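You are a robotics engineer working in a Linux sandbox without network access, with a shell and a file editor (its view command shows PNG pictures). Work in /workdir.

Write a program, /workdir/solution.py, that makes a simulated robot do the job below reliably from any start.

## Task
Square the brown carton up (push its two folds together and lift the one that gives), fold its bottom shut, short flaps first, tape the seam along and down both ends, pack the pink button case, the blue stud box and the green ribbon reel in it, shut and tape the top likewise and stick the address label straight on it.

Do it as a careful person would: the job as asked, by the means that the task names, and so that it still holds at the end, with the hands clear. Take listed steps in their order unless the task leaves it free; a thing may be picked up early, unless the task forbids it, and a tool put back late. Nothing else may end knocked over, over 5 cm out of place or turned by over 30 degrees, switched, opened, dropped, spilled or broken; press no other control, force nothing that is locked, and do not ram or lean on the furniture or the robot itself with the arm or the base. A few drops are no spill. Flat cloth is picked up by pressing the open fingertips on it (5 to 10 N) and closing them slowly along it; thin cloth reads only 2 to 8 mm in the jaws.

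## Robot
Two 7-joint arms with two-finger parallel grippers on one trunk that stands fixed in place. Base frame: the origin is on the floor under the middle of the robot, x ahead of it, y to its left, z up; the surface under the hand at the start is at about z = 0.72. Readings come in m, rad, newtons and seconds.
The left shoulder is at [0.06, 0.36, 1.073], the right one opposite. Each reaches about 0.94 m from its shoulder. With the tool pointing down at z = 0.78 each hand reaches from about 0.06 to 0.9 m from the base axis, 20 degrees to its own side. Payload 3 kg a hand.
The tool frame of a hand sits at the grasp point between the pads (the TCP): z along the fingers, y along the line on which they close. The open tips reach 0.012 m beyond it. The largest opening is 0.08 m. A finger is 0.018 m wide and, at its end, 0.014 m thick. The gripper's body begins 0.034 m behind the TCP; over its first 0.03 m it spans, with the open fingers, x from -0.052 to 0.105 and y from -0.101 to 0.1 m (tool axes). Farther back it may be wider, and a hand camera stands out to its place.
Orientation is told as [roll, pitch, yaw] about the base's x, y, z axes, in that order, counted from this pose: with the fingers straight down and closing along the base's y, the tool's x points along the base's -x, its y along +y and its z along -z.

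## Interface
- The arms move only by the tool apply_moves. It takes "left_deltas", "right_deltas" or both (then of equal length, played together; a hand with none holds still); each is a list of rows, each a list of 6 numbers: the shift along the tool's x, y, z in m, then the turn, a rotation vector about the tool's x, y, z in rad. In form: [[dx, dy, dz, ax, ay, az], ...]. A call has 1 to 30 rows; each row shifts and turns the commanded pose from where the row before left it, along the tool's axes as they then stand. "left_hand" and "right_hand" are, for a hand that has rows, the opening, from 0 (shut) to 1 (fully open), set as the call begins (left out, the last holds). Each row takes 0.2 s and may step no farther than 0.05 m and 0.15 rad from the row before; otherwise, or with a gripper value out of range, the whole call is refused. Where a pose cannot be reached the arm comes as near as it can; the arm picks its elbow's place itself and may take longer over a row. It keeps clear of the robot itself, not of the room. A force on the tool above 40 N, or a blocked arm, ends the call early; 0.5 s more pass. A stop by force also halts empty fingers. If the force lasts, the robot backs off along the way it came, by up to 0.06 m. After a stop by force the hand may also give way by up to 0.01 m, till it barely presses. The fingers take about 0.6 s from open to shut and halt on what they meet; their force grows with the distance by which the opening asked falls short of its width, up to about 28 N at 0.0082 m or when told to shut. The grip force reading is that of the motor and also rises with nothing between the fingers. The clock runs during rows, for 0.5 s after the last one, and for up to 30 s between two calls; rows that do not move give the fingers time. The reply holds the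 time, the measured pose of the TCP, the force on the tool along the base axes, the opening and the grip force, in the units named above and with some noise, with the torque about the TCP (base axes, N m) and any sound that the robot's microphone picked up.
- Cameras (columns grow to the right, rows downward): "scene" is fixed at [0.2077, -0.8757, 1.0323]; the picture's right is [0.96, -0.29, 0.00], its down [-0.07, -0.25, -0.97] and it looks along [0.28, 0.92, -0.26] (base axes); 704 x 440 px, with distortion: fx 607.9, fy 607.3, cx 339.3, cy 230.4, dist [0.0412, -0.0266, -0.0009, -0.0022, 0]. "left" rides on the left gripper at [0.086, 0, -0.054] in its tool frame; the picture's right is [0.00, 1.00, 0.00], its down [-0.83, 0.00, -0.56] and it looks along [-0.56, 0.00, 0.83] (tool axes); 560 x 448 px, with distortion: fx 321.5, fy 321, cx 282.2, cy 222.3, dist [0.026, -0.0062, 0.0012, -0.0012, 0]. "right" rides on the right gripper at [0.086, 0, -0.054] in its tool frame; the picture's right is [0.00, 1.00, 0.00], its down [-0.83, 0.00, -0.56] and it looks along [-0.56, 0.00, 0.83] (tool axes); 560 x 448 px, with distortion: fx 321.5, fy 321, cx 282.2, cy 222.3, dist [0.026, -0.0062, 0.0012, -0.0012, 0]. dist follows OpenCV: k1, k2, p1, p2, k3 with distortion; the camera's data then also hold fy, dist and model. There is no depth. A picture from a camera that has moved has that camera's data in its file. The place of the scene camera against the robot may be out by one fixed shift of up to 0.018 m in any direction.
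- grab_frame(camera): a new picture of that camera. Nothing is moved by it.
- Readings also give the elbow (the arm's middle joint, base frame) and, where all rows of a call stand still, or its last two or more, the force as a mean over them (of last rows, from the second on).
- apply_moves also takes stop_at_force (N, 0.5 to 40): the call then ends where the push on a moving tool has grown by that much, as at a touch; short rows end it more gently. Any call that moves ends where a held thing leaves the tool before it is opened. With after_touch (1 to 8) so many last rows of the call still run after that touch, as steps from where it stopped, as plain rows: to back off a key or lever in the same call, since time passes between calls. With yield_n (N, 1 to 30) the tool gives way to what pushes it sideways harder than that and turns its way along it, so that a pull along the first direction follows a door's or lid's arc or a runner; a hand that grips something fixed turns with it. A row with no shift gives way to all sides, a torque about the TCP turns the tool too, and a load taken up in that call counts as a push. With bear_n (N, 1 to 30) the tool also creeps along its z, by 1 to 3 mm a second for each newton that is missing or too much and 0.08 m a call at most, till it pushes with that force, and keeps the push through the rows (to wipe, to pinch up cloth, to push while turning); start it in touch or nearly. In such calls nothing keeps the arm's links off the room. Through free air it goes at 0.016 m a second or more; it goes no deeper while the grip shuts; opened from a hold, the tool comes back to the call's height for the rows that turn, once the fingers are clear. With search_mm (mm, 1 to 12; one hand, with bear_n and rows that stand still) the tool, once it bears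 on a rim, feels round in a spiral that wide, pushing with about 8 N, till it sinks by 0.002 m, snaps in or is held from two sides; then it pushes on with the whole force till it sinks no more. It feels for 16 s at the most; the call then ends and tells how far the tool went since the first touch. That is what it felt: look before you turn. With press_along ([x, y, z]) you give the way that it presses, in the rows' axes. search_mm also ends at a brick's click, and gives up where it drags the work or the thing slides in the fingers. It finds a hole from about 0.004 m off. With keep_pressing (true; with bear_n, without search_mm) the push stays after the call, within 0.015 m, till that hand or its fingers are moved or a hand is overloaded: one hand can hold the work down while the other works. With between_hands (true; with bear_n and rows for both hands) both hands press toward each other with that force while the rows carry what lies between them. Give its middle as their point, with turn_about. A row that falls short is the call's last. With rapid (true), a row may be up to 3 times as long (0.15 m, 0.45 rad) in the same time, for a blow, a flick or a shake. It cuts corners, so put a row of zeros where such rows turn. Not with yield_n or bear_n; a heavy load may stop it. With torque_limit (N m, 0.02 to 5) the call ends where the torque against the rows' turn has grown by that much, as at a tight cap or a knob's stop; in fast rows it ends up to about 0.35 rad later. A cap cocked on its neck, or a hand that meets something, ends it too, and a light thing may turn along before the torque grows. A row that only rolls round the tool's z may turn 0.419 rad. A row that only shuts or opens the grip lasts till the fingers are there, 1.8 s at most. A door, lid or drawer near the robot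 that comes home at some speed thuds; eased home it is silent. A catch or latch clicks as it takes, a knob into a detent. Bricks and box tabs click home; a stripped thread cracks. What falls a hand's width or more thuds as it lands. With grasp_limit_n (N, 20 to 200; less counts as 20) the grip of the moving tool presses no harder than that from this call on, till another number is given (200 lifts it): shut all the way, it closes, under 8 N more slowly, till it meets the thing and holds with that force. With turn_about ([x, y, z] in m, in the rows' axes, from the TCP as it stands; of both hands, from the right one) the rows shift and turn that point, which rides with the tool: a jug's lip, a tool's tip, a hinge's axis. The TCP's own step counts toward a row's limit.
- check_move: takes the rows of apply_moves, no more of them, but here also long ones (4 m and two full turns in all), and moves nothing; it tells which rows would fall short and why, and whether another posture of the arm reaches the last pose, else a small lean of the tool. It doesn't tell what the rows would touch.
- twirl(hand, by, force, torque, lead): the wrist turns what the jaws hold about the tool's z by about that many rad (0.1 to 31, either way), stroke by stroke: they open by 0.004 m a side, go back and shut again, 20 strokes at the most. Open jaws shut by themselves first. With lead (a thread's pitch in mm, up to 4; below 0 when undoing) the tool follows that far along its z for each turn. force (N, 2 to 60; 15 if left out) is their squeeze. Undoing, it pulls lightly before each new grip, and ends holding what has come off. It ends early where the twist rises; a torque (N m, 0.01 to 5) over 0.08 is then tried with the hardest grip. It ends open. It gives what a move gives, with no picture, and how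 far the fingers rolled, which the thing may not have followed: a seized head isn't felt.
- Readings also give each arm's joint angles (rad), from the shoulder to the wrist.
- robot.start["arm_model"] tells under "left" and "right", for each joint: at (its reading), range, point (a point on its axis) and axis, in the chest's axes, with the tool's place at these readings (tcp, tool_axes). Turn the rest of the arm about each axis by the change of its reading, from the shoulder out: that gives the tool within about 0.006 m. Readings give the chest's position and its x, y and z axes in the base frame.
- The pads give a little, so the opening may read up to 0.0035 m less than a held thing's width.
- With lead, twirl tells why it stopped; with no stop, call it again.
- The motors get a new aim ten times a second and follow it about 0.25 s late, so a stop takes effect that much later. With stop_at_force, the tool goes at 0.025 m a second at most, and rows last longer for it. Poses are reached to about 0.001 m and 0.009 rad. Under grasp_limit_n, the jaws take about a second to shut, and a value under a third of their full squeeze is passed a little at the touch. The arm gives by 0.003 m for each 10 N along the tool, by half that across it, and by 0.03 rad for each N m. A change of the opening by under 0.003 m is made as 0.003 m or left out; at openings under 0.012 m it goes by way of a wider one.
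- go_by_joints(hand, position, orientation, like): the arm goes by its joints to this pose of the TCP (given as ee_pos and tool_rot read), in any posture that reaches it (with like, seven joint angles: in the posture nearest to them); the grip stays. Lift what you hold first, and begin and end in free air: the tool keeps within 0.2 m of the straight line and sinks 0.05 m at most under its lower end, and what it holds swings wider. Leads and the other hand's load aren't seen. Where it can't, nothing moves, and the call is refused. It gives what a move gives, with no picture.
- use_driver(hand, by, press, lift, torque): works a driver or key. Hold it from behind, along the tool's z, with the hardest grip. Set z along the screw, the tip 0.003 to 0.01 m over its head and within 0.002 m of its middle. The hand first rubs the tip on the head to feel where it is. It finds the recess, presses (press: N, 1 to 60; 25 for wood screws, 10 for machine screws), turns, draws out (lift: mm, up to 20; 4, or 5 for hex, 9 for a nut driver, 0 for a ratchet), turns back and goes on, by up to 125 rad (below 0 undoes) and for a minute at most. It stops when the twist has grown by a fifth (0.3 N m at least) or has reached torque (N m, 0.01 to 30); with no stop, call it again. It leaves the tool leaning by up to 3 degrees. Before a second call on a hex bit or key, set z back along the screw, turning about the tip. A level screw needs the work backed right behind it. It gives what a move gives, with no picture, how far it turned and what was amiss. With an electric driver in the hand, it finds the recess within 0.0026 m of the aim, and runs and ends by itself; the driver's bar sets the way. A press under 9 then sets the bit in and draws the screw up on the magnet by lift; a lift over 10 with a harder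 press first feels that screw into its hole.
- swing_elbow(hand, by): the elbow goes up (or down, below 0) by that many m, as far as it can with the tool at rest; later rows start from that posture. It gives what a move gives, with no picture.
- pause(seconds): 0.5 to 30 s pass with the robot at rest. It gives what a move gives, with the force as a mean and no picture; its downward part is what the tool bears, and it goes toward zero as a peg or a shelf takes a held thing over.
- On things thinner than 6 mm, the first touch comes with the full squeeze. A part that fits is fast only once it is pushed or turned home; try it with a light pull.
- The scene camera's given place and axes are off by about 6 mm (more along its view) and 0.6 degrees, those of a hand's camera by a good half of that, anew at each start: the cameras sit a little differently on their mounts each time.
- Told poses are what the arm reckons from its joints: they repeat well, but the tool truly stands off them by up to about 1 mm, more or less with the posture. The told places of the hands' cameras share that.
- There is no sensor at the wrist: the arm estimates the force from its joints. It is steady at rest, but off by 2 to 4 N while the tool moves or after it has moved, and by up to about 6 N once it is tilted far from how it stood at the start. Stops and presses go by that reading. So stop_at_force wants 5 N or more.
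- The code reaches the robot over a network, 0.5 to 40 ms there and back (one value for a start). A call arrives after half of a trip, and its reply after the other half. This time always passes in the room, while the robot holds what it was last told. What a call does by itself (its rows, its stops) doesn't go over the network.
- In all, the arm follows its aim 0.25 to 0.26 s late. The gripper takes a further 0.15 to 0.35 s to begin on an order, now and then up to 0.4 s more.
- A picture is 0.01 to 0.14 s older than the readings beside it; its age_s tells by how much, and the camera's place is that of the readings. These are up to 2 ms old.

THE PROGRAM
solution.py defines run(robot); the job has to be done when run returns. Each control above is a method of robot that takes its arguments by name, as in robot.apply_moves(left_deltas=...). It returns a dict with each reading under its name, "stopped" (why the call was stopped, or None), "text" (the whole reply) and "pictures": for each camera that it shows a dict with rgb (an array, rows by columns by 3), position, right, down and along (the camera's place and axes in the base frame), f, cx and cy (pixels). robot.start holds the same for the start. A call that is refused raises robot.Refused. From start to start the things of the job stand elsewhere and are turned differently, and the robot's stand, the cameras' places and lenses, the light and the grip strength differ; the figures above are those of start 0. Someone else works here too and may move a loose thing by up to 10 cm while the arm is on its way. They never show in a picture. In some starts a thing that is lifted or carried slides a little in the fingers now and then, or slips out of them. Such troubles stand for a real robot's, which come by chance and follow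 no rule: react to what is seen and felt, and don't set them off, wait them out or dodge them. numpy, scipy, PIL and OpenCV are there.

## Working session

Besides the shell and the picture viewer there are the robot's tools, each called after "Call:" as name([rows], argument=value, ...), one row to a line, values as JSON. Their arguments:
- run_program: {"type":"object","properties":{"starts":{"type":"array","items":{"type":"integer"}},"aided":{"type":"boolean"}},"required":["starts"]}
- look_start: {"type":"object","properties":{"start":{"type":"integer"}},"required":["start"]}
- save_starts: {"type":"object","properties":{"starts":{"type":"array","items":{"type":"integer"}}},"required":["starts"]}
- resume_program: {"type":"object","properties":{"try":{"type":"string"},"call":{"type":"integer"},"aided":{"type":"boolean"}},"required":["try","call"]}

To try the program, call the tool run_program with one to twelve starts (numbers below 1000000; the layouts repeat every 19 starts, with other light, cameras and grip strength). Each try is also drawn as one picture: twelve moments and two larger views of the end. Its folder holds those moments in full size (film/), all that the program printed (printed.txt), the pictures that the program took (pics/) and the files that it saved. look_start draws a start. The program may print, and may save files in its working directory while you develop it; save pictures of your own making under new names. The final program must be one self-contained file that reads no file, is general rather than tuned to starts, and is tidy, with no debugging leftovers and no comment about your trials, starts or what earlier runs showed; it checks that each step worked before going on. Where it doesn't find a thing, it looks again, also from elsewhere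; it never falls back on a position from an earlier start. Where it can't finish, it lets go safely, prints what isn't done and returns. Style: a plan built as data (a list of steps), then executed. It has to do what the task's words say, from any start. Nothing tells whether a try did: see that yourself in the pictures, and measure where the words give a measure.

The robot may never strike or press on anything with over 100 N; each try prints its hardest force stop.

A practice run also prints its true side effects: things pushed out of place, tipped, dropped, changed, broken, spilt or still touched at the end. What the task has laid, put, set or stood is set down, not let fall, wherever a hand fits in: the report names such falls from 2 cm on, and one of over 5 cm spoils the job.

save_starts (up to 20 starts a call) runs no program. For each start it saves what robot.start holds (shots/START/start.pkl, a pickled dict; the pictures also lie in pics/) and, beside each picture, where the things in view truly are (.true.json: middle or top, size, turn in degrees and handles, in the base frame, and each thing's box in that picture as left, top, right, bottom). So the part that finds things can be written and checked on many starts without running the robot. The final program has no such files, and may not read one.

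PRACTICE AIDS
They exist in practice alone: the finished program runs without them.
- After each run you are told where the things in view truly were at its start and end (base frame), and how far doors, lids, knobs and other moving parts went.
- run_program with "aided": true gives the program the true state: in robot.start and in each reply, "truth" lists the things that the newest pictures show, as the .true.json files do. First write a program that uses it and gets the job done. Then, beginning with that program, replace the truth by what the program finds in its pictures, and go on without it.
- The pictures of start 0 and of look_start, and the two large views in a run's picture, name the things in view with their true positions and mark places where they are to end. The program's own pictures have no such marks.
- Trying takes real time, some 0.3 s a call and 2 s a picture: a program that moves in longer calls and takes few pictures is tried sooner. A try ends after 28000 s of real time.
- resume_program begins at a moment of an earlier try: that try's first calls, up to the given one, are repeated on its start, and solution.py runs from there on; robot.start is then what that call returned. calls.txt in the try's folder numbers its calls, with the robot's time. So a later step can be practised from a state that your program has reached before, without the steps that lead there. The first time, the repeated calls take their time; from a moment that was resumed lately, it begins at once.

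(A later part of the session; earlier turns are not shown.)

```bash
cd /workdir; cat src/x10.py; echo ------; cat src/x9.py; echo -----; cat dev/e19.py; echo ----; cat src/x2.py; cat dev/last.sh
```

```text
@guarded
def run(rig):
    restore(rig, 64, 434); Dev.loud = True
    G = truth_room(rig, (0.743, -0.11), (0.468, -0.401, 3), feeder=(0.578, 0.195, -110))
    C = place(0.436, -0.1115, 0.72, 1.3); T = C @ shift(z=0.1008)
    rig.obstacles['carton'] = carton_boxes(C, 0.099, 90, 48); grip = GUN_GRIP
    del rig.obstacles['gun']; rig.load['right'] = gun_load(grip)
    R = [gun_at(T, *p, grip) for p in ((.16, 0.04, 97), (.14, -.05, 97), (.1175, -.05, 97), (.1175, 0, 97), (.115, .0064, 95), (.1085, .009, 92), (.09, .008, 92))]
    H = lambda z: holder(T, -0.075, z, 135, 48, 0)
    rig.prepare([(0, {'left': [shift(-0.1, 0, 0.05) @ H(0.07), H(0.07)] + [H(0)] * (len(R) - 1) + [shift(-0.06, 0, 0.06) @ H(0)], 'right': R[:1] + R})], 0.08, ('carton',), least=-0.01)
    show(rig, 'ready', 'left', 'right', 'scene')
    rig.move({'left': [H(0.07), H(0.01)]}, gap=0.08, step=0.015); rig.move({'left': [H(-0.005)]}, step=0.005, settle=1); show(rig, 'held', 'left', 'scene')
    rig.move({'right': R[1:2]}, step=0.02); rig.move({'right': R[2:3]}, step=0.004, settle=2); show(rig, 'wall', 'right', 'scene')
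    rig.move({'right': R[3:4]}, step=0.004, settle=1); show(rig, 'up', 'right')
    rig.move({'right': R[4:]}, step=0.004, settle=1); show(rig, 'top', 'left', 'right', 'scene')
------
@guarded
def run(rig):
    restore(rig, 63, 423); Dev.loud = True
    G = truth_room(rig, (0.743, -0.11), (0.468, -0.401, 3), feeder=(0.578, 0.195, -110))
    C = place(0.436, -0.1115, 0.72, 1.3); T = C @ shift(z=0.1008)
    rig.obstacles['carton'] = carton_boxes(C, 0.099, 90, 48); grip = GUN_GRIP
    rig.park('left')
    path = [shift(z=0.2) @ G @ shift(0.13) @ grip, shift(z=0.2) @ G @ grip, G @ grip]
    rig.prepare([(0, {'right': path})], 0.05, ('gun',)); show(rig, 'gun', 'right')
    rig.move({'right': [path[1], shift(z=0.02) @ path[2]]}, gap=0.05); rig.move({'right': path[2:]}, step=0.008, settle=1); rig.set_gap(['right'], 0.0)
    rig.move({'right': path[1:2]}, step=0.02); del rig.obstacles['gun']; rig.load['right'] = gun_load(grip); show(rig, 'lifted', 'right')
    R = [gun_at(T, *p, grip) for p in ((.16, 0.04, 97), (.14, -.05, 97), (.1175, -.05, 97), (.1175, 0, 97), (.115, .0064, 95), (.1085, .009, 92), (.09, .008, 92))]
    H = lambda z: holder(T, -0.075, z, 135, 48, 0)
    rig.prepare([(0, {'left': [H(0.07)] + [H(0)] * (len(R) - 1) + [shift(-0.06, 0, 0.06) @ H(0)], 'right': R})], 0.08, ('carton',))
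    show(rig, 'ready', 'left', 'right', 'scene')
    rig.move({'left': [H(0.01)]}, gap=0.08, step=0.015); rig.move({'left': [H(-0.005)]}, step=0.005, settle=1); show(rig, 'held', 'left', 'scene')
    rig.move({'right': R[1:2]}, step=0.02); rig.move({'right': R[2:3]}, step=0.004, settle=2); show(rig, 'wall', 'right', 'scene')
    rig.move({'right': R[3:4]}, step=0.004, settle=1); show(rig, 'up', 'right')
    rig.move({'right': R[4:]}, step=0.004, settle=1); show(rig, 'top', 'left', 'right', 'scene')
-----
def run(robot):
    b = Bot(robot, (45, 179)); b.quiet = False
    c = V(0.429, -0.1005, 0.8888); Rc = rot(Z, 3.5); gp = V(-0.182, 0.033, 0)
    Rh = Rc @ rot(X, -35) @ rpy(0, 0, -90)
    H = lambda z: tip(c + Rc @ V(0, 0.085, z), Rh, 0.009)
    b.path(left=[(c + V(-0.03, 0.05, 0.16), rpy(0, 0, -90)), H(0.08), H(0.04)])
    b.path(left=[H(-0.005)], step=0.006, hold=2); b.show('held', 'left', 'scene')
    c[0] = b.truth['brown carton']['centre'][0] + 0.072
    def G(s, z, be):
        Rg = Rc @ rot(Z, 90) @ rot(Y, be) @ rot(X, 90); return c + Rc @ V(0, s, z) + Rg @ gp, Rg @ R0
    def rep(tag):
        print('   ', b.force('left'), b.last['right_wrist_torque'], [l for l in b.last['text'].split('\n') if 'sound' in l or 'hear' in l]); b.show(tag, 'left')
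    p, R = G(0.02, 0.04, 45)
    b.path(right=[(V(0.5, -0.4, 1.05), rot(Y, 45) @ R0), (V(0.48, -0.35, 1.1), R), (p, R)], hold=1); rep('over')
    b.path(right=[G(0.02, 0.009, 45)], step=0.004, hold=2); rep('press')
    b.path(right=[G(-0.03, 0.009, 45)], step=0.004); rep('drag')
    b.path(right=[G(-0.1085, 0.009, 35)], step=0.004); rep('end')
    b.path(right=[G(-0.1085 - 0.009 * math.sin(a), 0.009 * math.cos(a), 35) for a in (0.5, 1.0, 1.57)] + [G(-0.1175, -0.05, 35)], step=0.004); rep('down')
    for be in (45, 55, 65):
        b.path(right=[G(-0.1175, -0.05, be)], turn=0.04, hold=1); rep(be)
----
@guarded
def run(rig):
    restore(rig, 53, 208); Dev.loud = True
    G = truth_room(rig, (0.743, -0.11), (0.467, -0.401, 3), pink=(0.301, 0.167, 93), blue=(0.436, 0.146, -21), reel=(0.577, -0.101, 0), feeder=(0.578, 0.195, -110))
    C = place(0.4295, -0.0995, 0.72, 3.8); rig.obstacles['carton'] = [Box(C @ shift(z=0.085), vec(0.075, 0.11, 0.085))]
    def at(x, ph, lift):
        return place(x, -0.0995, 0.72 + lift + 0.0845 * abs(cos(ph)) + 0.0735 * abs(sin(ph)), 3.8) @ turn(Y, ph)
    opts = []
    for x1 in (0.42,):
      for a0 in (-65, -75, -85):
        pt = (-0.05, 0.056)
        L = [palms(at(0.4295, 0, 0.1), pt, a0, -0.03), palms(at(0.4295, 0, 0), pt, a0, -0.02), palms(at(0.4295, 0, 0), pt, a0, 0.005)] + [palms(at(0.4295 + (x1 - 0.4295) * ph / 90, ph, 0.012), pt, a0, 0.005) for ph in range(0, 91, 10)] + [palms(at(x1, 90, 0), pt, a0, 0.005), palms(at(x1, 90, 0), pt, a0, -0.02), palms(at(x1, 90, 0.12), pt, a0, -0.02)]
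        opts.append((L, series(L))); print(x1, a0, rig.hand_gap(series(L), 0.01, ('carton',)))
    L = rig.prepare(opts, 0.01, ('carton',))
    rig.move(series(L[:2]), gap=0.014, step=0.02); rig.move(series(L[2:3]), step=0.004, settle=1); show(rig, 'squeezed', 'left', 'scene')
    rig.move(series(L[3:-3]), step=0.01, angle=0.07); show(rig, 'turned', 'left', 'scene')
    rig.move(series(L[-3:-1]), step=0.004); rig.move(series(L[-1:])); show(rig, 'free', 'left', 'right', 'scene')
    rig.obstacles['carton'] = [Box(at(0.42, 90, 0), vec(0.075, 0.11, 0.086))]
    rig.park('right'); rig.park('left')
    opts = []
    for az in (-30, -15, 0):
      for cam in (90, -90):
        def grip(c, back=0.0, az=az, cam=cam): return {'left': c @ shift(-0.0717, 0, -0.0845 + 0.012) @ turn(X, -az) @ turn(Z, cam) @ shift(z=-back)}
        c0 = at(0.42, 90, 0)
        L = [grip(shift(z=0.03) @ c0, 0.07), grip(c0, 0.04), grip(c0)] + [grip(at(0.42 + 0.01 * (ph - 90) / 90, ph, 0.02)) for ph in range(90, 181, 10)] + [grip(at(0.43, 180, 0)), grip(at(0.43, 180, 0), 0.06)]
        opts.append((L, series(L))); print(az, cam, rig.hand_gap(series(L), 0.03, ('carton',)), rig.rate(series(L), 0.03, ('carton',))[0])
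    L = rig.prepare(opts, 0.03, ('carton',))
    rig.move(series(L[:2]), gap=0.03); show(rig, 'before', 'left'); rig.move(series(L[2:3]), step=0.01); rig.set_gap(['left'], 0.0); show(rig, 'pinched', 'left', 'scene')
    rig.move(series(L[3:8]), step=0.012, angle=0.07); show(rig, 'half', 'left', 'scene')
    rig.move(series(L[8:-2]), step=0.012, angle=0.07); show(rig, 'turned', 'left', 'scene')
    rig.move(series(L[-2:-1]), step=0.004, settle=1); show(rig, 'down', 'left', 'scene'); rig.set_gap(['left'], 0.03); rig.move(series(L[-1:])); show(rig, 'free', 'left', 'scene')
#!/bin/bash
cd /workdir/runs; cd $(ls -d */ | tail -1); pwd
```

```bash
cd /workdir; cat dev/e11.py; echo ------; cat dev/e12.py; echo -----; cat dev/e14.py; echo ----; cat dev/e15.py; echo; echo ----; cat dev/cam.py; cat dev/mont.py
```

```text
def square(b, c, Rc):
    W = lambda a, u, z: c + Rc @ V(a, u, z)
    def L(u, z, tilt): return tip(W(0, u, z), Rc @ rot(X, -tilt) @ rpy(0, 0, -90), -0.009)
    def Rr(u, z, tilt): return tip(W(0, u, z), Rc @ rot(X, tilt) @ rpy(0, 0, -90), 0.009)
    def arc(a, r, off=0.0, tilt=20):
        t = math.radians(a); return Rr(-0.105 - r * math.cos(t) - off * math.sin(t), 0.0035 + r * math.sin(t) - off * math.cos(t), tilt)
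    b.path(left=[L(0.115, 0.15, 8), L(0.115, 0.02, 8)], right=[Rr(-0.256, 0.15, 20), Rr(-0.256, 0.02, 20)], lh=0.6, rh=0.6)
    b.path(left=[L(0.115, 0.004, 8)], right=[Rr(-0.256, 0.0084, 20)], step=0.005, hold=1)
    b.path(left=[L(0.100, 0.002, 8)], right=[Rr(-0.240, 0.008, 20)], step=0.004, hold=1); print(b.force('left'), b.force('right'))
    b.path(left=[L(0.100, 0.003, 8), L(0.101, 0.003, 8), L(0.103, 0.004, 8), L(0.105, 0.004, 8)], right=[arc(5, 0.135), arc(10, 0.136), arc(20, 0.139), arc(30, 0.140)], step=0.004, hold=1); b.show(30, 'right')
    b.path(left=[L(0.104, 0.009, 22)], right=[arc(40, 0.140)], step=0.004, hold=1); b.show(40, 'right')
    b.path(left=[L(0.108, 0.009, 22)], right=[arc(a, 0.14) for a in (50, 60, 70, 80, 90)], step=0.006, hold=1); b.show(90, 'right', 'scene')
    b.path(left=[L(0.112, 0.02, 22), L(0.16, 0.25, 0)], hold=1)
    b.path(right=[arc(a, 0.138, 0, 20 - (a - 90) / 3) for a in (100, 110, 120, 130, 134)], step=0.006, hold=1); b.show(135, 'right', 'scene')
    b.path(right=[arc(a, 0.16, 0, 5) for a in (125, 105, 90)] + [arc(90, 0.25, 0, 5)], step=0.01, hold=3); b.show('back', 'right', 'scene')
def run(robot):
    b = Bot(robot); b.quiet = True
    b.show('start', 'left', 'right', 'scene'); t = b.truth['brown carton']
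    square(b, V(*t['centre'][:2], 0.72), rot(Z, t['yaw'] + 90))
    t = b.truth['brown carton']; R0c = rot(Z, t['yaw'] + 90); c0 = V(*t['centre'][:2], 0.72 + 0.105) - Y * 0.005
    def both(c, ph, off):
        R = R0c @ rot(Y, ph); e = R @ rot(Y, -45) @ Z
        return [palm(c + R @ V(0, sg * 0.1085, 0), -sg * R[:, 1], e, 20, 1, off) for sg in (1, -1)]
    def seq(L): return dict(left=[x[0] for x in L], right=[x[1] for x in L])
    up = lambda d: V(0, 0, d)
    b.go('right', c0 + V(0.05, -0.2, 0.2), rpy(0, 0, -60)); b.go('left', c0 + V(0.05, 0.2, 0.2))
    P = both(c0 + up(0.12) + X * 0.05, 45, 0.05)
    b.joints('right', *P[1], like=[-0.38, 0.08, 0.54, 2.6, 1.67, 0.72, -0.01]); b.path(left=[P[0]])
    b.path(**seq([both(c0 + up(0.03), 0, 0.03), both(c0, 0, 0.015)]), lh=0.6, rh=0.6)
    def st(tag):
        print(tag, b.last['t'], b.force('left'), b.force('right')); return b.force('left')[1] - b.force('right')[1] > 16
    def mv(c, ph, **kw):
        q = globals()['print']; globals()['print'] = lambda *a: None
        b.path(**seq([both(c, ph, -0.006)]), **kw); globals()['print'] = q
    mv(c0, 0, step=0.003, hold=1); st('squeeze')
    mv(c0 + up(0.065), 0, step=0.01, hold=1); st('up')
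    for ph in (10, 20, 30, 45, 60, 75, 90):
        mv(c0 + up(0.065) + X * ph / 3000, ph, turn=0.07, hold=1)
        if not st(('ph', ph)): break
    b.show(ph, 'left', 'right', 'scene'); box_pose(b)
------
def square(b, c, Rc):
    W = lambda a, u, z: c + Rc @ V(a, u, z)
    def L(u, z, tilt): return tip(W(0, u, z), Rc @ rot(X, -tilt) @ rpy(0, 0, -90), -0.009)
    def Rr(u, z, tilt): return tip(W(0, u, z), Rc @ rot(X, tilt) @ rpy(0, 0, -90), 0.009)
    def arc(a, r, off=0.0, tilt=20):
        t = math.radians(a); return Rr(-0.105 - r * math.cos(t) - off * math.sin(t), 0.0035 + r * math.sin(t) - off * math.cos(t), tilt)
    b.path(left=[L(0.115, 0.15, 8), L(0.115, 0.02, 8)], right=[Rr(-0.256, 0.15, 20), Rr(-0.256, 0.02, 20)], lh=0.6, rh=0.6)
    b.path(left=[L(0.115, 0.004, 8)], right=[Rr(-0.256, 0.0084, 20)], step=0.005, hold=1)
    b.path(left=[L(0.100, 0.002, 8)], right=[Rr(-0.240, 0.008, 20)], step=0.004, hold=1); print(b.force('left'), b.force('right'))
    b.path(left=[L(0.100, 0.003, 8), L(0.101, 0.003, 8), L(0.103, 0.004, 8), L(0.105, 0.004, 8)], right=[arc(5, 0.135), arc(10, 0.136), arc(20, 0.139), arc(30, 0.140)], step=0.004, hold=1); b.show(30, 'right')
    b.path(left=[L(0.104, 0.009, 22)], right=[arc(40, 0.140)], step=0.004, hold=1); b.show(40, 'right')
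    b.path(left=[L(0.108, 0.009, 22)], right=[arc(a, 0.14) for a in (50, 60, 70, 80, 90)], step=0.006, hold=1); b.show(90, 'right', 'scene')
    b.path(left=[L(0.112, 0.02, 22), L(0.16, 0.25, 0)], hold=1)
    b.path(right=[arc(a, 0.138, 0, 20 - (a - 90) / 3) for a in (100, 110, 120, 130, 134)], step=0.006, hold=1); b.show(135, 'right', 'scene')
    b.path(right=[arc(a, 0.16, 0, 5) for a in (125, 105, 90)] + [arc(90, 0.25, 0, 5)], step=0.01, hold=3); b.show('back', 'right', 'scene')
def run(robot):
    b = Bot(robot); b.quiet = True
    b.show('start', 'left', 'right', 'scene'); t = b.truth['brown carton']
    c = V(*t['centre'][:2], 0.72); Rc = rot(Z, t['yaw'] + 90); g = V(*b.truth['red tape gun']['centre'][:2], 0.72)
    c2 = V(0.37, g[1] + 0.345, 0.72)
    def hands(c, Rc, z): return dict(left=[tip(c + Rc @ V(0, 0.05, z - 0.003), Rc @ rpy(0, 0, -90))], right=[tip(c + Rc @ V(0, -0.2, z), Rc @ rpy(0, 0, -90))])
    b.path(**hands(c, Rc, 0.15), lh=0.6, rh=0.6); b.path(**hands(c, Rc, 0.03)); b.path(**hands(c, Rc, 0.009), step=0.005)
    b.path(**hands(c2, np.eye(3), 0.009), step=0.01, turn=0.04); b.path(**hands(c2, np.eye(3), 0.12)); b.show('dragged', 'left', 'right'); print(c2); t = b.truth['brown carton']
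    square(b, V(*t['centre'][:2], 0.72), rot(Z, t['yaw'] + 90))
    t = b.truth['brown carton']; R0c = rot(Z, t['yaw'] + 90); c0 = V(*t['centre'][:2], 0.72 + 0.105) - Y * 0.005
    def both(c, ph, off):
        R = R0c @ rot(Y, ph); e = R @ rot(Y, -45) @ Z
        return [palm(c + R @ V(0, sg * 0.1085, 0), -sg * R[:, 1], e, 20, 1, off) for sg in (1, -1)]
    def seq(L): return dict(left=[x[0] for x in L], right=[x[1] for x in L])
    up = lambda d: V(0, 0, d)
    b.go('right', c0 + V(0.05, -0.2, 0.2), rpy(0, 0, -60)); b.go('left', c0 + V(0.05, 0.2, 0.2))
    P = both(c0 + up(0.12) + X * 0.05, 45, 0.05)
    b.joints('right', *P[1], like=[-0.38, 0.08, 0.54, 2.6, 1.67, 0.72, -0.01]); b.path(left=[P[0]])
    b.path(**seq([both(c0 + up(0.03), 0, 0.03), both(c0, 0, 0.015)]), lh=0.6, rh=0.6)
    def st(tag):
        print(tag, b.last['t'], b.force('left'), b.force('right')); return b.force('left')[1] - b.force('right')[1] > 16
    def mv(c, ph, **kw):
        q = globals()['print']; globals()['print'] = lambda *a: None
        b.path(**seq([both(c, ph, -0.006)]), **kw); globals()['print'] = q
    mv(c0, 0, step=0.003, hold=1); st('squeeze')
    mv(c0 + up(0.065), 0, step=0.01, hold=1); st('up')
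    for ph in (10, 20, 30, 45, 60, 75, 90):
        mv(c0 + up(0.065) + X * ph / 3000, ph, turn=0.07, hold=1)
        if not st(('ph', ph)): break
    b.show(ph, 'left', 'right', 'scene'); box_pose(b)
-----
def run(robot):
    b = Bot(robot, (42, 147)); b.quiet = False
    c = V(0.435, -0.1025, 0.883); Rc = rot(Z, 2.2)
    def S(sg, u, w): return tip(c + Rc @ V(0, sg * (0.105 - u), w), Rc @ rpy(0, 0, 0), 0, -sg * 0.055)
    def go(L, tag=None, **kw):
        b.path(left=[S(1, *x) for x in L], right=[S(-1, *x) for x in L], **kw)
        if tag: b.show((tag, b.last['t']), 'left')
    for u, w in ((0.028, -0.03), (0.024, -0.033), (0.021, -0.033)):
        go([(0.035, 0.0), (0.032, -0.025), (u, w)], 'deep', step=0.006)
        b.note(robot.pause(seconds=8))
        go([(0.035, -0.02), (0.04, 0.0), (0.04, 0.035)], 'rel', step=0.012, hold=1)
----
def run(robot):
    b = Bot(robot, (43, 157)); b.quiet = False
    c = V(0.433, -0.1005, 0.887); Rc = rot(Z, 3.5)
    def L(sg, ph, r, off, t):
        # sg -1 near, +1 far
        a = math.radians(ph); n = V(sg * math.cos(a), 0, math.sin(a)); d = V(-sg * math.sin(a), 0, math.cos(a))
        R = rot(Y, sg * t) @ R0
        p = V(sg * 0.072, 0, 0) + r * d + (0.00175 + off) * n
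        return tip(c + Rc @ p, Rc @ R, -0.009 * np.clip(n @ R[:, 0] * 8, -1, 1))
    def go(Ls, tag=None, **kw):
        b.path(left=[L(-1, *x, 35) for x in Ls], right=[L(1, *x, 45) for x in Ls], **kw)
        if tag: b.show((tag, b.last['t']), 'left', 'right')
    b.path(left=[(c + V(0, 0.13, 0.13), R0), (c + V(-0.1, 0.13, 0.13), rot(Y, -35) @ R0)], right=[(c + V(0, -0.13, 0.13), R0), (c + V(0.1, -0.13, 0.13), rot(Y, 45) @ R0)], lh=0.6, rh=0.6)
    go([(0, 0.12, 0.03), (0, 0.05, 0.015)], 'beside')
    go([(0, 0.05, 0.0)] + [(p, 0.05, 0) for p in (10, 20, 30)], '30', step=0.008)
    go([(p, 0.048, 0) for p in (40, 50, 60)], '60', step=0.008)
    go([(p, 0.045, 0) for p in (70, 80, 90)] + [(90, 0.045, -0.003)], '90', step=0.008, hold=1)
    b.note(robot.pause(seconds=9))
    go([(p, 0.045, 0) for p in (70, 50, 30)] + [(20, 0.08, 0.01)], 'rel', step=0.015, hold=1)

----
import json, cv2, numpy as np
def load(f):
    c=json.load(open(f.replace('.png','.json'))); c['rgb']=cv2.imread(f)[...,::-1].copy()
    for k in ('position','right','down','along','dist'): c[k]=np.array(c[k],float)
    return c
def project(c,P):
    d=np.asarray(P,float)-c['position']
    z=d@c['along']; x=d@c['right']/z; y=d@c['down']/z
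    k1,k2,p1,p2,k3=c['dist']; r2=x*x+y*y; s=1+r2*(k1+r2*(k2+r2*k3))
    return np.stack([c['f']*(x*s+2*p1*x*y+p2*(r2+2*x*x))+c['cx'],c['fy']*(y*s+p1*(r2+2*y*y)+2*p2*x*y)+c['cy']],-1)
def ray(c,uv):
    K=np.array([[c['f'],0,c['cx']],[0,c['fy'],c['cy']],[0,0,1]])
    q=cv2.undistortPoints(np.asarray(uv,float).reshape(-1,1,2),K,c['dist']).reshape(-1,2)
    return q[:,:1]*c['right']+q[:,1:]*c['down']+c['along']
def onz(c,uv,z):
    r=ray(c,uv); return c['position']+r*((z-c['position'][2])/r[:,2:])
def tri(cs,uvs):
    A=np.zeros((3,3));b=np.zeros(3)
    for c,uv in zip(cs,uvs):
        r=ray(c,uv)[0]; r/=np.linalg.norm(r); M=np.eye(3)-np.outer(r,r); A+=M; b+=M@c['position']
    return np.linalg.solve(A,b)
def rect(c,o,u,v,w,h,res,grid=0.01):
    U,W=np.meshgrid(np.arange(int(w/res))*res,np.arange(int(h/res))*res)
    P=np.array(o)+U[...,None]*np.array(u)+W[...,None]*np.array(v)
    m=project(c,P).astype(np.float32)
    im=cv2.remap(c['rgb'][...,::-1].copy(),m[...,0],m[...,1],cv2.INTER_CUBIC)
    if grid:
        g=int(round(grid/res)); im[::g,::3]=(0,255,255); im[::3,::g]=(0,255,255)
    return im
import sys,cv2,numpy as np
# mont.py out cols scale files...
out,cols,sc=sys.argv[1],int(sys.argv[2]),float(sys.argv[3])
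ims=[]
for f in sys.argv[4:]:
    im=cv2.imread(f); im=cv2.resize(im,None,fx=sc,fy=sc,interpolation=cv2.INTER_CUBIC if sc>1 else cv2.INTER_AREA)
    cv2.putText(im,f.split('/')[-1],(4,14),0,0.5,(0,255,255),1); ims.append(im)
h=max(i.shape[0] for i in ims); w=max(i.shape[1] for i in ims)
n=-(-len(ims)//cols)
M=np.zeros((n*h,cols*w,3),np.uint8)
for k,i in enumerate(ims): M[k//cols*h:k//cols*h+i.shape[0],k%cols*w:k%cols*w+i.shape[1]]=i
cv2.imwrite(out,M)
```

View /workdir/start0/pics/000_scene.png

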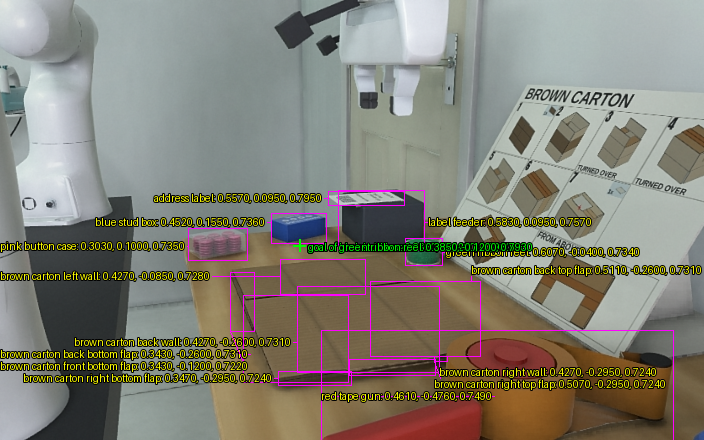

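```bash
cd /workdir; ls pics | head -50; cat runs/067_start8/log.txt; cat runs/063_start8/log.txt | tail -30; cat src/x8.py; cat src/x3.py src/x4.py src/x7.py
```

```text
  rate 0.014 {'l': '-0.93 -0.63 2.18 2.05 2.24 -0.05 1.65', 'r': '0.47 1.07 0.27 0.92 0.88 2.38 1.12'}
  travel 436 right 1 off 0.01 t=827
  travel 439 left 1 off 0.04 t=833
  REFUSED 442 the robot refused go_by_joints: it found no way there; nothing moved right 0.47 1.07 0.27 0.92 0.88 2.38 1.12
  [443] r p=0.431 0.104 1.038 e=-0.4 0.2 0.4 F=2.9 10.1 -3.7 g=0.0218
  travel 443 right 2 off 1.15 t=844
* 446 ready bt=48 bw=91 fb=90 ft=48 lb=90 lt=87 lw=89 rt=87 rw=89 [0.508, -0.109, 0.77] -89.0 90
  TEXT 447 ['left hand out of reach, approached as far as the arm can: row 1 (row 1: the arm would meet the other arm; short by 0.014 m and 0.0 rad)'] None
TROUBLE 447 a pose was out of reach
    (40, (180, 0), (0, 0)) 0.049 -0.028
    (40, (180, 0), (0, 180)) -0.011 -0.011
    (40, (180, 0), (180, 0)) 0.049 0.014
    (40, (180, 0), (180, 180)) -0.011 -0.011
    (40, (0, 180), (0, 0)) 0.049 -1.000
    (40, (0, 180), (0, 180)) 0.049 -1.000
    (40, (0, 180), (180, 0)) -0.011 -1.000
    (40, (0, 180), (180, 180)) -0.011 -1.000
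[40, (180, 0), (180, 0)]
* 413 in bb=90 bt=-59 bw=93 fb=90 ft=-59 lb=90 lt=85 lw=87 rt=84 rw=87 [0.502, -0.108, 0.77] -89.0 90
* 418 bent bb=90 bt=90 bw=91 fb=90 ft=90 lb=90 lt=90 lw=89 rb=90 rt=90 rw=89 [0.508, -0.109, 0.77] -89.0 90
* 423 free bb=90 bt=48 bw=91 fb=90 ft=48 lb=90 lt=87 lw=89 rt=87 rw=89 [0.508, -0.109, 0.77] -89.0 90
@guarded
def run(rig):
    restore(rig, 62, 402)
    G = truth_room(rig, (0.743, -0.11), (0.467, -0.401, 3), feeder=(0.578, 0.195, -110))
    C = place(0.4305, -0.113, 0.72, 1.2)
    rig.obstacles['carton'] = carton_boxes(C, 0.099, 90, -60)
    bend(rig, C, 0.099, (180, 0), [(-36, 0.125, 0.0), (-62, 0.075, 0.022), (-62, 0.055, 0.014)] + [(a, 0.05 - max(a, 0) / 18000, 0) for a in range(-60, 91, 15)] + [(90, 0.045, -0.003)], [(70, 0.045, 0), (50, 0.045, 0), (30, 0.05, 0), (20, 0.1, 0.01)], 1, (40,), 9)
def wall_frame(C, side, height):
    long = side in (0, 180)
    return C @ turn(Z, side) @ shift(0.072 if long else 0.105, 0, height - (0 if long else 0.004))
def on_flap(angle, r, off):
    return shift(-r * sin(angle) + off * cos(angle), 0, r * cos(angle) + off * sin(angle))
@guarded
def run(rig):
    restore(rig, 54, 253); Dev.loud = True
    G = truth_room(rig, (0.743, -0.11), (0.467, -0.401, 3), pink=(0.301, 0.167, 93), blue=(0.436, 0.146, -21), reel=(0.577, -0.101, 0), feeder=(0.578, 0.195, -110))
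    C = place(0.430, -0.108, 0.72, 3.8); rig.obstacles['carton'] = [Box(C @ shift(z=0.085), vec(0.075, 0.11, 0.085))]
    def short(h, a, r, off, roll=0):
        W = wall_frame(C, 90 * SIDE[h], 0.099)
        return W @ on_flap(a, r, off) @ turn(Y, roll) @ turn(Z, -90 * SIDE[h]) @ DOWN @ fingertip(0, -0.04 * SIDE[h])
    P = [(0, 0.13, -0.015), (0, 0.05, -0.015)] + [(a, 0.05, -0.002) for a in range(0, -106, -15)]
    B = [(-90, 0.055, -0.002), (-60, 0.06, -0.005), (-30, 0.09, -0.01), (-20, 0.14, -0.01)]
    paths = {h: [short(h, *p) for p in P + B] for h in HANDS}
    rig.prepare([(0, paths)], 0.08, ('carton',))
    rig.move({h: paths[h][:2] for h in HANDS}, gap=0.08, step=0.02); show(rig, 'in', 'left', 'scene')
    rig.move({h: paths[h][2:len(P)] for h in HANDS}, step=0.01); rig.wait(5); show(rig, 'out', 'left', 'right', 'scene')
    rig.move({h: paths[h][len(P):] for h in HANDS}, step=0.015); rig.wait(2); show(rig, 'free', 'left', 'right', 'scene')
    def long(h, a, r, off):
        side, lean = (180, 35) if h == 'left' else (0, 45)
        return wall_frame(C, side, 0.099) @ on_flap(a, r, off) @ turn(Y, lean) @ turn(Z, side) @ DOWN @ fingertip(0.009 if h == 'left' else -0.009)
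    P = [(0, 0.14, -0.005), (0, 0.055, -0.025)] + [(a, 0.052, -0.002) for a in range(0, -106, -15)]
    paths = {h: [long(h, *p) for p in P + B] for h in HANDS}
    rig.obstacles['carton'] = [Box(C @ shift(z=0.085), vec(0.075, 0.11, 0.085)), Box(C @ shift(z=0.12), vec(0.07, 0.17, 0.03))]
    rig.prepare([(0, paths)], 0.048, ('carton',))
    rig.move({h: paths[h][:2] for h in HANDS}, gap=0.048, step=0.02); show(rig, 'in', 'left', 'scene')
    rig.move({h: paths[h][2:len(P)] for h in HANDS}, step=0.01); rig.wait(5); show(rig, 'out', 'left', 'right', 'scene')
    rig.move({h: paths[h][len(P):] for h in HANDS}, step=0.015); rig.wait(2); show(rig, 'free', 'left', 'right', 'scene')
    rig.park('right'); rig.park('left'); show(rig, 'parked', 'scene')
def wall_frame(C, side, height):
    long = side in (0, 180)
    return C @ turn(Z, side) @ shift(0.072 if long else 0.105, 0, height - (0 if long else 0.004))
def on_flap(angle, r, off):
    return shift(-r * sin(angle) + off * cos(angle), 0, r * cos(angle) + off * sin(angle))
@guarded
def run(rig):
    restore(rig, 55, 271); Dev.loud = True
    G = truth_room(rig, (0.743, -0.11), (0.467, -0.401, 3), pink=(0.301, 0.167, 93), blue=(0.436, 0.146, -21), reel=(0.577, -0.101, 0), feeder=(0.578, 0.195, -110))
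    C = place(0.430, -0.108, 0.72, 3.8); rig.obstacles['carton'] = [Box(C @ shift(z=0.085), vec(0.075, 0.11, 0.085))]
    B = [(-90, 0.055, -0.002), (-60, 0.06, -0.005), (-30, 0.09, -0.01), (-20, 0.14, -0.01)]
    def long(h, a, r, off):
        side, lean = (180, 35) if h == 'left' else (0, 45)
        return wall_frame(C, side, 0.099) @ on_flap(a, r, off) @ turn(Y, lean) @ turn(Z, side) @ DOWN @ fingertip(0.009 if h == 'left' else -0.009)
    P = [(0, 0.14, -0.005), (0, 0.055, -0.025)] + [(a, 0.052, -0.002) for a in range(0, -106, -15)]
    paths = {h: [long(h, *p) for p in P + B] for h in HANDS}
    rig.obstacles['carton'] = [Box(C @ shift(z=0.085), vec(0.075, 0.11, 0.085)), Box(C @ shift(z=0.12), vec(0.07, 0.17, 0.03))]
    rig.prepare([(0, paths)], 0.048, ('carton',))
    rig.move({h: paths[h][:2] for h in HANDS}, gap=0.048, step=0.02); show(rig, 'in', 'left', 'scene')
    rig.move({h: paths[h][2:len(P)] for h in HANDS}, step=0.01); rig.wait(5); show(rig, 'out', 'left', 'right', 'scene')
    rig.move({h: paths[h][len(P):] for h in HANDS}, step=0.015); rig.wait(2); show(rig, 'free', 'left', 'right', 'scene')
    rig.park('right'); rig.park('left'); show(rig, 'parked', 'scene')
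@guarded
def run(rig):
    restore(rig, 60, 336); Dev.loud = True
    G = truth_room(rig, (0.743, -0.11), (0.467, -0.401, 3), feeder=(0.578, 0.195, -110), reel=(0.577, -0.101, 0))
    C = place(0.431, -0.112, 0.72, 3.8); hand = 'left'
    rig.obstacles['carton'] = carton_boxes(C, 0.099, -62, -60)
    P = lambda x, z: C @ shift(x, 0, z) @ turn(Y, 15) @ DOWN @ fingertip()
    path = [P(-0.04, 0.2), P(-0.04, 0.08), P(-0.06 - 0.06, 0.08), P(-0.1, 0.08), P(-0.1, 0.22)]
    rig.prepare([(0, {hand: path})], 0.08, ('carton',), least=-0.03); rig.move({hand: path}, gap=0.08, step=0.01); show(rig, 'dragged', 'left', 'scene')
    t = Dev.truth['brown carton']; C = place(*t['centre'][:2], 0.72, t['yaw'] + 90) @ shift(-0.0717, -0.0035)
    rig.obstacles['carton'] = carton_boxes(C, 0.099, -62, -60)
    O, half = rig.obstacles['reel'][0]; opts = []
    for a in range(0, 360, 20):
        for pitch in (25, 12, 0):
            grip = shift(z=half[2] - 0.022) @ turn(Y, pitch) @ DOWN @ fingertip(); Oa = O @ turn(Z, a)
            opts.append(((Oa, grip, pitch), {hand: [shift(z=0.17) @ Oa @ grip, Oa @ grip]}))
    O, grip, pitch = rig.prepare(opts, 0.08, ('reel',), least=-0.005); print(yaw_of(O), pitch)
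    rig.move({hand: [shift(z=0.03) @ O @ grip]}, gap=0.08); rig.move({hand: [O @ grip]}, step=0.01, settle=1); rig.set_gap([hand], 0.0); show(rig, 'gripped', hand)
    rig.move({hand: [shift(z=0.2) @ O @ grip]}); del rig.obstacles['reel']
    rig.load[hand] = np.c_[carry(np.linalg.inv(grip), [(0, 0, 0)]), [.032]]
    opts = []
    for a in (0, 180):
        T = lambda z, a=a: C @ shift(0, 0.003, 0.0075 + half[2] + z) @ turn(Z, a) @ shift(-0.03) @ turn(Y, 25 - pitch) @ grip
        opts.append((T, {hand: [T(0.17), T(0.0)]}))
    T = rig.prepare(opts, 0.056, ('carton',), least=-0.05)
    rig.move({hand: [T(0.07)]}, step=0.02, settle=1); show(rig, 'over', hand, 'scene')
    print('stopped', rig.move({hand: [T(0.0)]}, step=0.004, stop_at_force=6), (rig.measured(hand) - T(0))[:3, 3]); show(rig, 'down', hand, 'scene')
    print(Dev.truth.get('green ribbon reel'))
    rig.set_gap([hand], 0.062); rig.load[hand] = NOTHING; show(rig, 'let go', hand); print(Dev.truth.get('green ribbon reel'))
    rig.move({hand: [T(0.2)]}, step=0.02); show(rig, 'up', hand, 'scene')
```

```bash
cd /workdir; ls runs/046_start8 runs/046_start8/pics runs/047_start8/pics runs/045_start8/pics; cat runs/046_start8/printed.txt | head -60; cat shots/0/pics/*scene.true.json | head -c 6000
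```

```text
runs/045_start8/pics:
221_right.json
221_right.png
228_left.json
228_left.png
229_scene.json
229_scene.png
231_left.json
231_left.png
232_scene.json
232_scene.png

runs/046_start8:
calls.txt
cmds.pkl
film
film.png
log.txt
pics
printed.txt
solution.py

runs/046_start8/pics:
234_scene.json
234_scene.png
236_scene.json
236_scene.png
237_right.json
237_right.png
238_left.json
238_left.png
240_scene.json
240_scene.png
241_right.json
241_right.png
242_left.json
242_left.png
Traceback (most recent call last):
  File "solution.py", line 129, in run
    b.path(right=[G(0.1185, -0.05, 115)], step=0.004, hold=2); rep('press')
    ~~~~~~^^^^^^^^^^^^^^^^^^^^^^^^^^^^^^^^^^^^^^^^^^^^^^^^^^^
  File "solution.py", line 71, in path
    rep = s.note(s.r.apply_moves(**args))
                 ~~~~~~~~~~~~~~~^^^^^^^^
Refused: row 1 steps farther than a row can; nothing moved
{"time_s": 0.0, "things": [{"name": "pink button case", "centre": [0.303, 0.1, 0.735], "size": [0.08, 0.052, 0.03], "yaw": 17.0, "tilt": 0, "foot_top_z": [0.72, 0.75], "box": [188, 228, 247, 260]}, {"name": "brown carton inside", "top": [0.385, -0.12, 0.793], "size": [0.198, 0.128], "yaw": -90.0}, {"name": "blue stud box", "centre": [0.452, 0.155, 0.736], "size": [0.085, 0.05, 0.032], "yaw": -157.0, "tilt": 0, "foot_top_z": [0.72, 0.752], "box": [271, 213, 326, 243]}, {"name": "green ribbon reel", "centre": [0.607, -0.04, 0.734], "size": [0.056, 0.056, 0.028], "yaw": -70.0, "tilt": 0, "foot_top_z": [0.72, 0.748], "box": [405, 238, 442, 265]}, {"name": "address label", "centre": [0.557, 0.095, 0.795], "size": [0.076, 0.114, 0.0], "yaw": -90.0, "tilt": 0, "foot_top_z": [0.794, 0.796], "box": [328, 191, 404, 205]}, {"name": "label feeder", "centre": [0.583, 0.095, 0.757], "size": [0.12, 0.118, 0.075], "yaw": -90.0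, "tilt": 0, "foot_top_z": [0.72, 0.795], "box": [338, 190, 424, 250]}, {"name": "brown carton back wall", "centre": [0.427, -0.26, 0.731], "moves": "turns", "axis": [-1.0, 0.0, 0.0], "pivot": [0.427, -0.365, 0.729], "now": 178.0, "shut_open": [90.0, 0.0], "box": [297, 286, 439, 372]}, {"name": "brown carton right wall", "centre": [0.427, -0.295, 0.724], "moves": "turns", "axis": [-1.0, 0.0, 0.0], "pivot": [0.427, -0.225, 0.723], "now": 2.0, "shut_open": [90.0, 0.0], "box": [349, 359, 435, 375]}, {"name": "brown carton back top flap", "centre": [0.511, -0.26, 0.731], "handles": [[0.538, -0.26, 0.731]], "moves": "turns", "axis": [0.0, 1.0, 0.0], "pivot": [0.475, -0.26, 0.731], "now": 0.0, "shut_open": [90.0, 0.0], "box": [370, 281, 480, 356]}, {"name": "brown carton right top flap", "centre": [0.507, -0.295, 0.724], "handles": [[0.534, -0.295, 0.724]], "moves": "turns", "axis": [0.0, -1.0, 0.03], "pivot": [0.471, -0.295, 0.724], "now": -0.0, "shut_open": [90.0, 0.0], "box": [434, 356, 447, 361]}, {"name": "brown carton back bottom flap", "centre": [0.343, -0.26, 0.731], "handles": [[0.316, -0.294, 0.731]], "moves": "turns", "axis": [0.0, -1.0, 0.0], "pivot": [0.379, -0.26, 0.731], "now": 0.0, "shut_open": [90.0, 0.0], "box": [243, 295, 348, 382]}, {"name": "brown carton right bottom flap", "centre": [0.347, -0.295, 0.724], "handles": [[0.32, -0.273, 0.723]], "moves": "turns", "axis": [0.0, 1.0, -0.03], "pivot": [0.383, -0.295, 0.724], "now": -0.0, "shut_open": [90.0, 0.0], "box": [278, 371, 351, 385]}, {"name": "red tape gun", "centre": [0.461, -0.476, 0.749], "size": [0.307, 0.125, 0.058], "yaw": 10.0, "tilt": 0, "foot_top_z": [0.72, 0.778], "handles": [[0.372, -0.509, 0.749]], "box": [321, 330, 673, 462]}, {"name": "brown carton front top flap", "centre": [0.511, -0.12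, 0.722], "handles": [[0.538, -0.12, 0.722]], "moves": "turns", "axis": [0.0, -1.0, 0.0], "pivot": [0.475, -0.12, 0.722], "now": 0.0, "shut_open": [90.0, 0.0]}, {"name": "brown carton left wall", "centre": [0.427, -0.085, 0.728], "moves": "turns", "axis": [-1.0, 0.0, 0.0], "pivot": [0.427, -0.155, 0.729], "now": 2.0, "shut_open": [90.0, 0.0], "box": [280, 259, 365, 294]}, {"name": "brown carton front bottom flap", "centre": [0.343, -0.12, 0.722], "handles": [[0.316, -0.086, 0.722]], "moves": "turns", "axis": [0.0, 1.0, 0.0], "pivot": [0.379, -0.12, 0.722], "now": 0.0, "shut_open": [90.0, 0.0], "box": [230, 272, 254, 331]}]}ls: cannot access 'runs/047_start8/pics': No such file or directory
```

```bash
cd /workdir; cat dev/e20.py; echo; cat dev/e21.py; for r in 046 047 048 049 050 051 052; do echo == $r; cut -c1-170 runs/${r}_start8/log.txt | tail -14; done
```

```text
def run(robot):
    b = Bot(robot, (49, 197)); b.quiet = False
    p, R = b.cmd['right']; b.path(right=[(p + V(0, -0.03, 0), R), (p + V(0.03, -0.15, 0.15), R)], step=0.01)
    p, R = b.cmd['left']; b.path(left=[(p + V(0, 0, 0.06), R)], step=0.01, hold=5); b.show('free', 'left', 'scene')
    b.path(left=[look(V(0.43, -0.05, 1.15), V(0.43, -0.12, 0.88), Y)]); b.show('above', 'left')
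    b.note(robot.pause(seconds=30)); b.show('later', 'left')
    b.path(left=[look(V(0.33, -0.3, 1.05), V(0.43, -0.2, 0.88), -X)]); b.show('end', 'left')
    print(list(b.truth))

def run(robot):
    b = Bot(robot); b.quiet = True
    rng = np.random.default_rng(1); out = []
    def step(h, p, R, n):
        q0 = b.last[h + '_joint angles']; c0 = b.cmd[h]
        b.path(**{h: [(p, R)]}); out.append((h, q0, c0, (p, R), b.last[h + '_joint angles'], b.last['text']))
    for h, sg in (('left', 1), ('right', -1)):
        for k in range(14):
            p = V(rng.uniform(0.38, 0.58), sg * rng.uniform(0.05, 0.45), rng.uniform(0.98, 1.12)); R = rpy(rng.uniform(-40, 40), rng.uniform(-30, 40), -sg * rng.uniform(-30, 100))
            p0, Q0 = b.cmd[h]; rv = Rot.from_matrix(Q0.T @ R).as_rotvec(); n = 1 if k % 2 else 5
            for j in range(1, n + 1): step(h, p0 + (p - p0) * j / n, Q0 @ Rot.from_rotvec(rv * j / n).as_matrix(), 1)
            if k % 4 == 0:
                q0 = b.last[h + '_joint angles']; b.path(**{h: [b.cmd[h]]}, hold=9); print('still', q0, b.last[h + '_joint angles'])
        step(h, V(0.45, sg * 0.4, 1.05), R0, 1)
        for by in (-0.05, -0.05, 0.1):
            b.note(robot.swing_elbow(hand=h, by=by)); print('swing', by, b.last[h + '_joint angles'], b.last[h + '_elbow'])
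            b.path(**{h: [b.cmd[h]]}, hold=5); step(h, V(0.5, sg * 0.3, 1.05), R0, 1); step(h, V(0.45, sg * 0.4, 1.05), R0, 1); print('   after', b.last[h + '_joint angles'])
    pickle.dump(out, open('steps.pkl', 'wb'))
== 046
  TEXT ['right hand out of reach, approached as far as the arm can: row 19 (row 19: the arm would meet the other arm; short by 0.02 m and 0.0 rad)']
  [186] r p=0.550 -0.179 1.173 e=0.0 0.0 0.0 0.0d F=2.8 9.8 -2.8 g=0.0218
    [0.25, -0.5, 0.53] []
* 189 over bb=90 bt=-0 bw=93 fb=90 ft=2 lb=96 lt=-0 lw=87 rb=97 rw=87 [0.354, -0.102, 0.839] -87.0 90 []
  TEXT ['right hand out of reach, approached as far as the arm can: row 9 (row 9: the arm would meet the other arm; short by 0.01 m and 0.017 rad)']
  [190] r p=0.490 -0.041 1.094 e=0.0 0.0 0.0 0.0d F=2.1 7.3 -2.3 g=0.0218
    [0.35, -0.84, 0.62] []
* 193 beside bb=90 bt=-0 bw=93 fb=90 ft=2 lb=96 lw=87 rb=97 rw=87 [0.354, -0.102, 0.839] -87.0 90 []
  TEXT ['right hand out of reach, approached as far as the arm can: row 8 (row 8: the arm would meet the other arm; short by 0.004 m and 0.0 rad)']
== 047
right_elbow [0.3811, -0.3402, 1.1309]
{'stopped': None, 'text': 'right hand would fall short: row 1 (row 1: the arm would meet the other arm; short by 0.029 m and 0.0 rad; no clear posture reaches the last po
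[1. 0. 0.] right hand would fall short: row 1, 2, 3, 4, 5, 6, 7, 8, 9, 10, 11, 12, 13, 14, 15 (row 1: the arm is stretched; short by 0.01 m and 0.0 rad; no clear posture 
[-1. -0. -0.] every row is in reach
[0. 1. 0.] right hand would fall short: row 1, 2, 3, 4, 5, 6, 7, 8, 9, 10, 11, 12, 13, 14, 15 (row 1: the arm would meet the other arm; short by 0.01 m and 0.0 rad; no cl
[-0. -1. -0.] every row is in reach
[0. 0. 1.] right hand would fall short: row 1, 2, 3, 4, 5, 6, 7, 8, 9, 10, 11, 12, 13, 14, 15 (row 1: the arm would meet the other arm; short by 0.008 m and 0.0 rad; no c
[-0. -0. -1.] every row is in reach
[1. 0. 0.] left hand would fall short: row 1, 2, 3, 4, 5, 6, 7, 8, 9, 10, 11, 12, 13, 14, 15 (row 1: the arm would meet the other arm; short by 0.01 m and 0.0 rad; no cle
[-1. -0. -0.] left hand would fall short: row 9, 10, 11, 12, 13, 14, 15 (row 9: the arm would meet the other arm; short by 0.01 m and 0.0 rad; no clear posture reaches th
[0. 1. 0.] every row is in reach
[-0. -1. -0.] left hand would fall short: row 1, 2, 3, 4, 5, 6, 7, 8, 9, 10, 11, 12, 13, 14, 15 (row 1: the arm would meet the other arm; short by 0.01 m and 0.0 rad; no 
[0. 0. 1.] left hand would fall short: row 1, 2, 3, 4, 5, 6, 7, 8, 9, 10, 11, 12, 13, 14, 15 (row 1: the arm would meet the other arm; short by 0.005 m and 0.0 rad; no cl
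[-0. -0. -1.] every row is in reach
== 048
  [181] l p=0.429 -0.153 0.943 e=-0.5 0.4 -0.4 0.3d F=1.8 -3.1 0.9 g=0.08
  [182] l p=0.430 -0.154 0.903 e=0.8 -0.2 4.8 0.2d F=0.8 -4.8 11.8 g=0.08
* 184 held bb=90 bt=-0 bw=93 fb=90 ft=3 lb=96 lw=87 rb=97 rw=87 [0.355, -0.102, 0.839] -86.0 90 []
  TEXT ['the left forearm leant on something, up to 8 N']
  [185] r p=0.419 0.068 1.112 e=2.2 1.0 1.3 0.8d F=7.3 10.8 1.5 g=0.0218
    [0.41, -0.97, 0.87] []
* 187 over bb=90 bt=-0 bw=93 fb=90 ft=3 lb=96 lw=87 rb=97 rw=87 [0.355, -0.102, 0.839] -86.0 90 []
  STOP 188 stopped in row 3 (left hand): the arm was blocked (hand on something outside); the command
  [188] r p=0.420 0.076 1.089 e=0.0 0.0 0.0 0.0d F=5.1 10.8 -1.7 g=0.0218
    [0.29, -0.52, 0.76] []
* 190 beside bb=88 bt=-0 bw=93 fb=88 ft=3 lb=96 lw=87 rb=97 rw=87 [0.355, -0.102, 0.839] -86.0 90 []
== 049
  TEXT ['heard: rip']
  [192] r p=0.444 -0.348 0.968 e=-0.0 -0.6 -2.0 1.3d F=1.0 6.5 -2.0 g=0.0218
    [ 3.  -2.2 13.2] [-0.36, -0.58, 0.77] ['heard: rip']
* 193 down bb=90 bt=1 bw=93 fb=90 ft=1 lb=96 lt=-0 lw=87 rb=97 [0.357, -0.102, 0.839] -86.0 90 []
  [194] r p=0.443 -0.323 0.990 e=0.4 0.3 -1.0 1.3d F=2.9 5.6 -3.6 g=0.0218
    [ 3.4 -2.2 13.5] [-0.33, -0.57, 0.59] []
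* 195 45 bb=90 bt=1 bw=93 fb=90 ft=1 lb=96 lt=-0 lw=87 rb=97 [0.357, -0.102, 0.839] -86.0 90 []
  TEXT ['heard: snap']
  [196] r p=0.441 -0.295 1.006 e=-0.1 -0.5 -1.3 1.5d F=2.1 3.9 -1.4 g=0.0222
    [ 4.4 -1.9 12.7] [-0.6, -0.79, 0.6] ['heard: snap']
* 197 55 bb=90 bt=1 bw=93 fb=90 ft=1 lb=96 lt=-0 lw=87 rb=97 [0.357, -0.102, 0.839] -86.0 90 []
  [198] r p=0.439 -0.267 1.020 e=-0.1 -2.2 1.8 1.4d F=3.6 -2.8 10.3 g=0.023
    [ 4.8 -1.  12.4] [-0.48, -0.71, 0.66] []
* 199 65 bb=91 bt=1 bw=93 fb=90 ft=1 lb=96 lt=-0 lw=87 rb=97 [0.358, -0.101, 0.839] -86.0 90 []
== 050
  STOP 198 stopped in row 22 (right hand): the force on the tool passed its limit at 40 N (the readin
  [198] r p=0.466 -0.423 1.128 e=0.0 0.0 0.0 0.0d F=2.5 9.8 -2.9 g=0.0222
  TEXT ['hardest press of base, trunk or arm so far: 32 N']
  [199] l p=0.425 -0.015 0.964 e=0.9 1.3 5.0 0.4d F=-0.2 -2.2 -1.4 g=0.08
* 201 free bb=90 bt=1 bw=93 fb=90 ft=1 lb=96 lt=-0 lw=87 rb=97 rw=87 [0.357, -0.101, 0.839] -86.0 90 []
  TEXT ['hardest press of base, trunk or arm so far: 32 N']
  [202] l p=0.431 -0.112 1.075 e=1.3 1.3 5.1 0.4d F=1.5 -2.4 -1.3 g=0.08
* 203 above bb=90 bt=1 bw=93 fb=90 ft=1 lb=96 lw=87 rb=97 rw=87 [0.357, -0.101, 0.839] -86.0 90 []
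* 205 later bb=90 bt=1 bw=93 fb=90 ft=1 lb=96 lw=87 rb=97 rw=87 [0.357, -0.101, 0.839] -86.0 90 []
  TEXT ['left hand out of reach, approached as far as the arm can: row 10 (row 10: the arm is stretched; short by 0.006 m and 0.052 rad)', 'hardest press of base, trunk o
  [206] l p=0.418 -0.230 1.019 e=0.0 0.0 0.0 0.0d F=-2.0 11.3 -2.1 g=0.08
* 207 end bb=90 bw=93 fb=90 ft=1 lb=96 lw=87 rb=97 rt=-0 rw=87 [0.357, -0.101, 0.839] -86.0 90 []
['brown carton', 'pink button case', 'brown carton inside', 'blue stud box', 'green ribbon reel', 'address label', 'red tape gun', 'brown carton right bottom flap', 'brow
== 051
swing -0.05 [1.091, -0.944, -1.033, 2.522, -0.798, 1.335, 0.553] [0.0159, 0.598, 1.293]
   after [1.089, -0.942, -1.033, 2.524, -0.796, 1.333, 0.552]
swing 0.1 [0.305, -0.487, -0.387, 2.583, -0.208, 1.028, 0.07] [-0.007, 0.4141, 1.3881]
   after [0.286, -0.487, -0.37, 2.587, -0.197, 1.023, 0.058]
still [0.452, 0.12, 0.23, 1.862, -0.475, 1.363, 0.654] [0.452, 0.12, 0.23, 1.862, -0.473, 1.361, 0.654]
still [0.382, -0.028, -0.028, 2.414, -0.969, 0.293, 0.084] [0.382, -0.028, -0.03, 2.414, -0.963, 0.291, 0.08]
still [0.435, 0.131, -0.391, 1.826, -0.119, 1.571, -1.464] [0.435, 0.131, -0.391, 1.826, -0.12, 1.569, -1.461]
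still [0.855, -0.145, -0.51, 2.334, 0.086, 1.388, -1.37] [0.855, -0.145, -0.51, 2.334, 0.087, 1.389, -1.368]
swing -0.05 [0.894, -0.744, -0.908, 2.55, -0.613, 1.182, 0.393] [0.0001, -0.538, 1.3399]
   after [0.897, -0.752, -0.911, 2.553, -0.62, 1.183, 0.396]
swing -0.05 [1.101, -0.965, -1.04, 2.524, -0.813, 1.346, 0.557] [0.017, -0.603, 1.287]
   after [1.1, -0.97, -1.04, 2.524, -0.817, 1.346, 0.557]
swing 0.1 [0.449, -0.52, -0.524, 2.58, -0.29, 1.042, 0.127] [-0.0079, -0.4381, 1.383]
   after [0.421, -0.511, -0.496, 2.58, -0.272, 1.037, 0.117]
== 052
```

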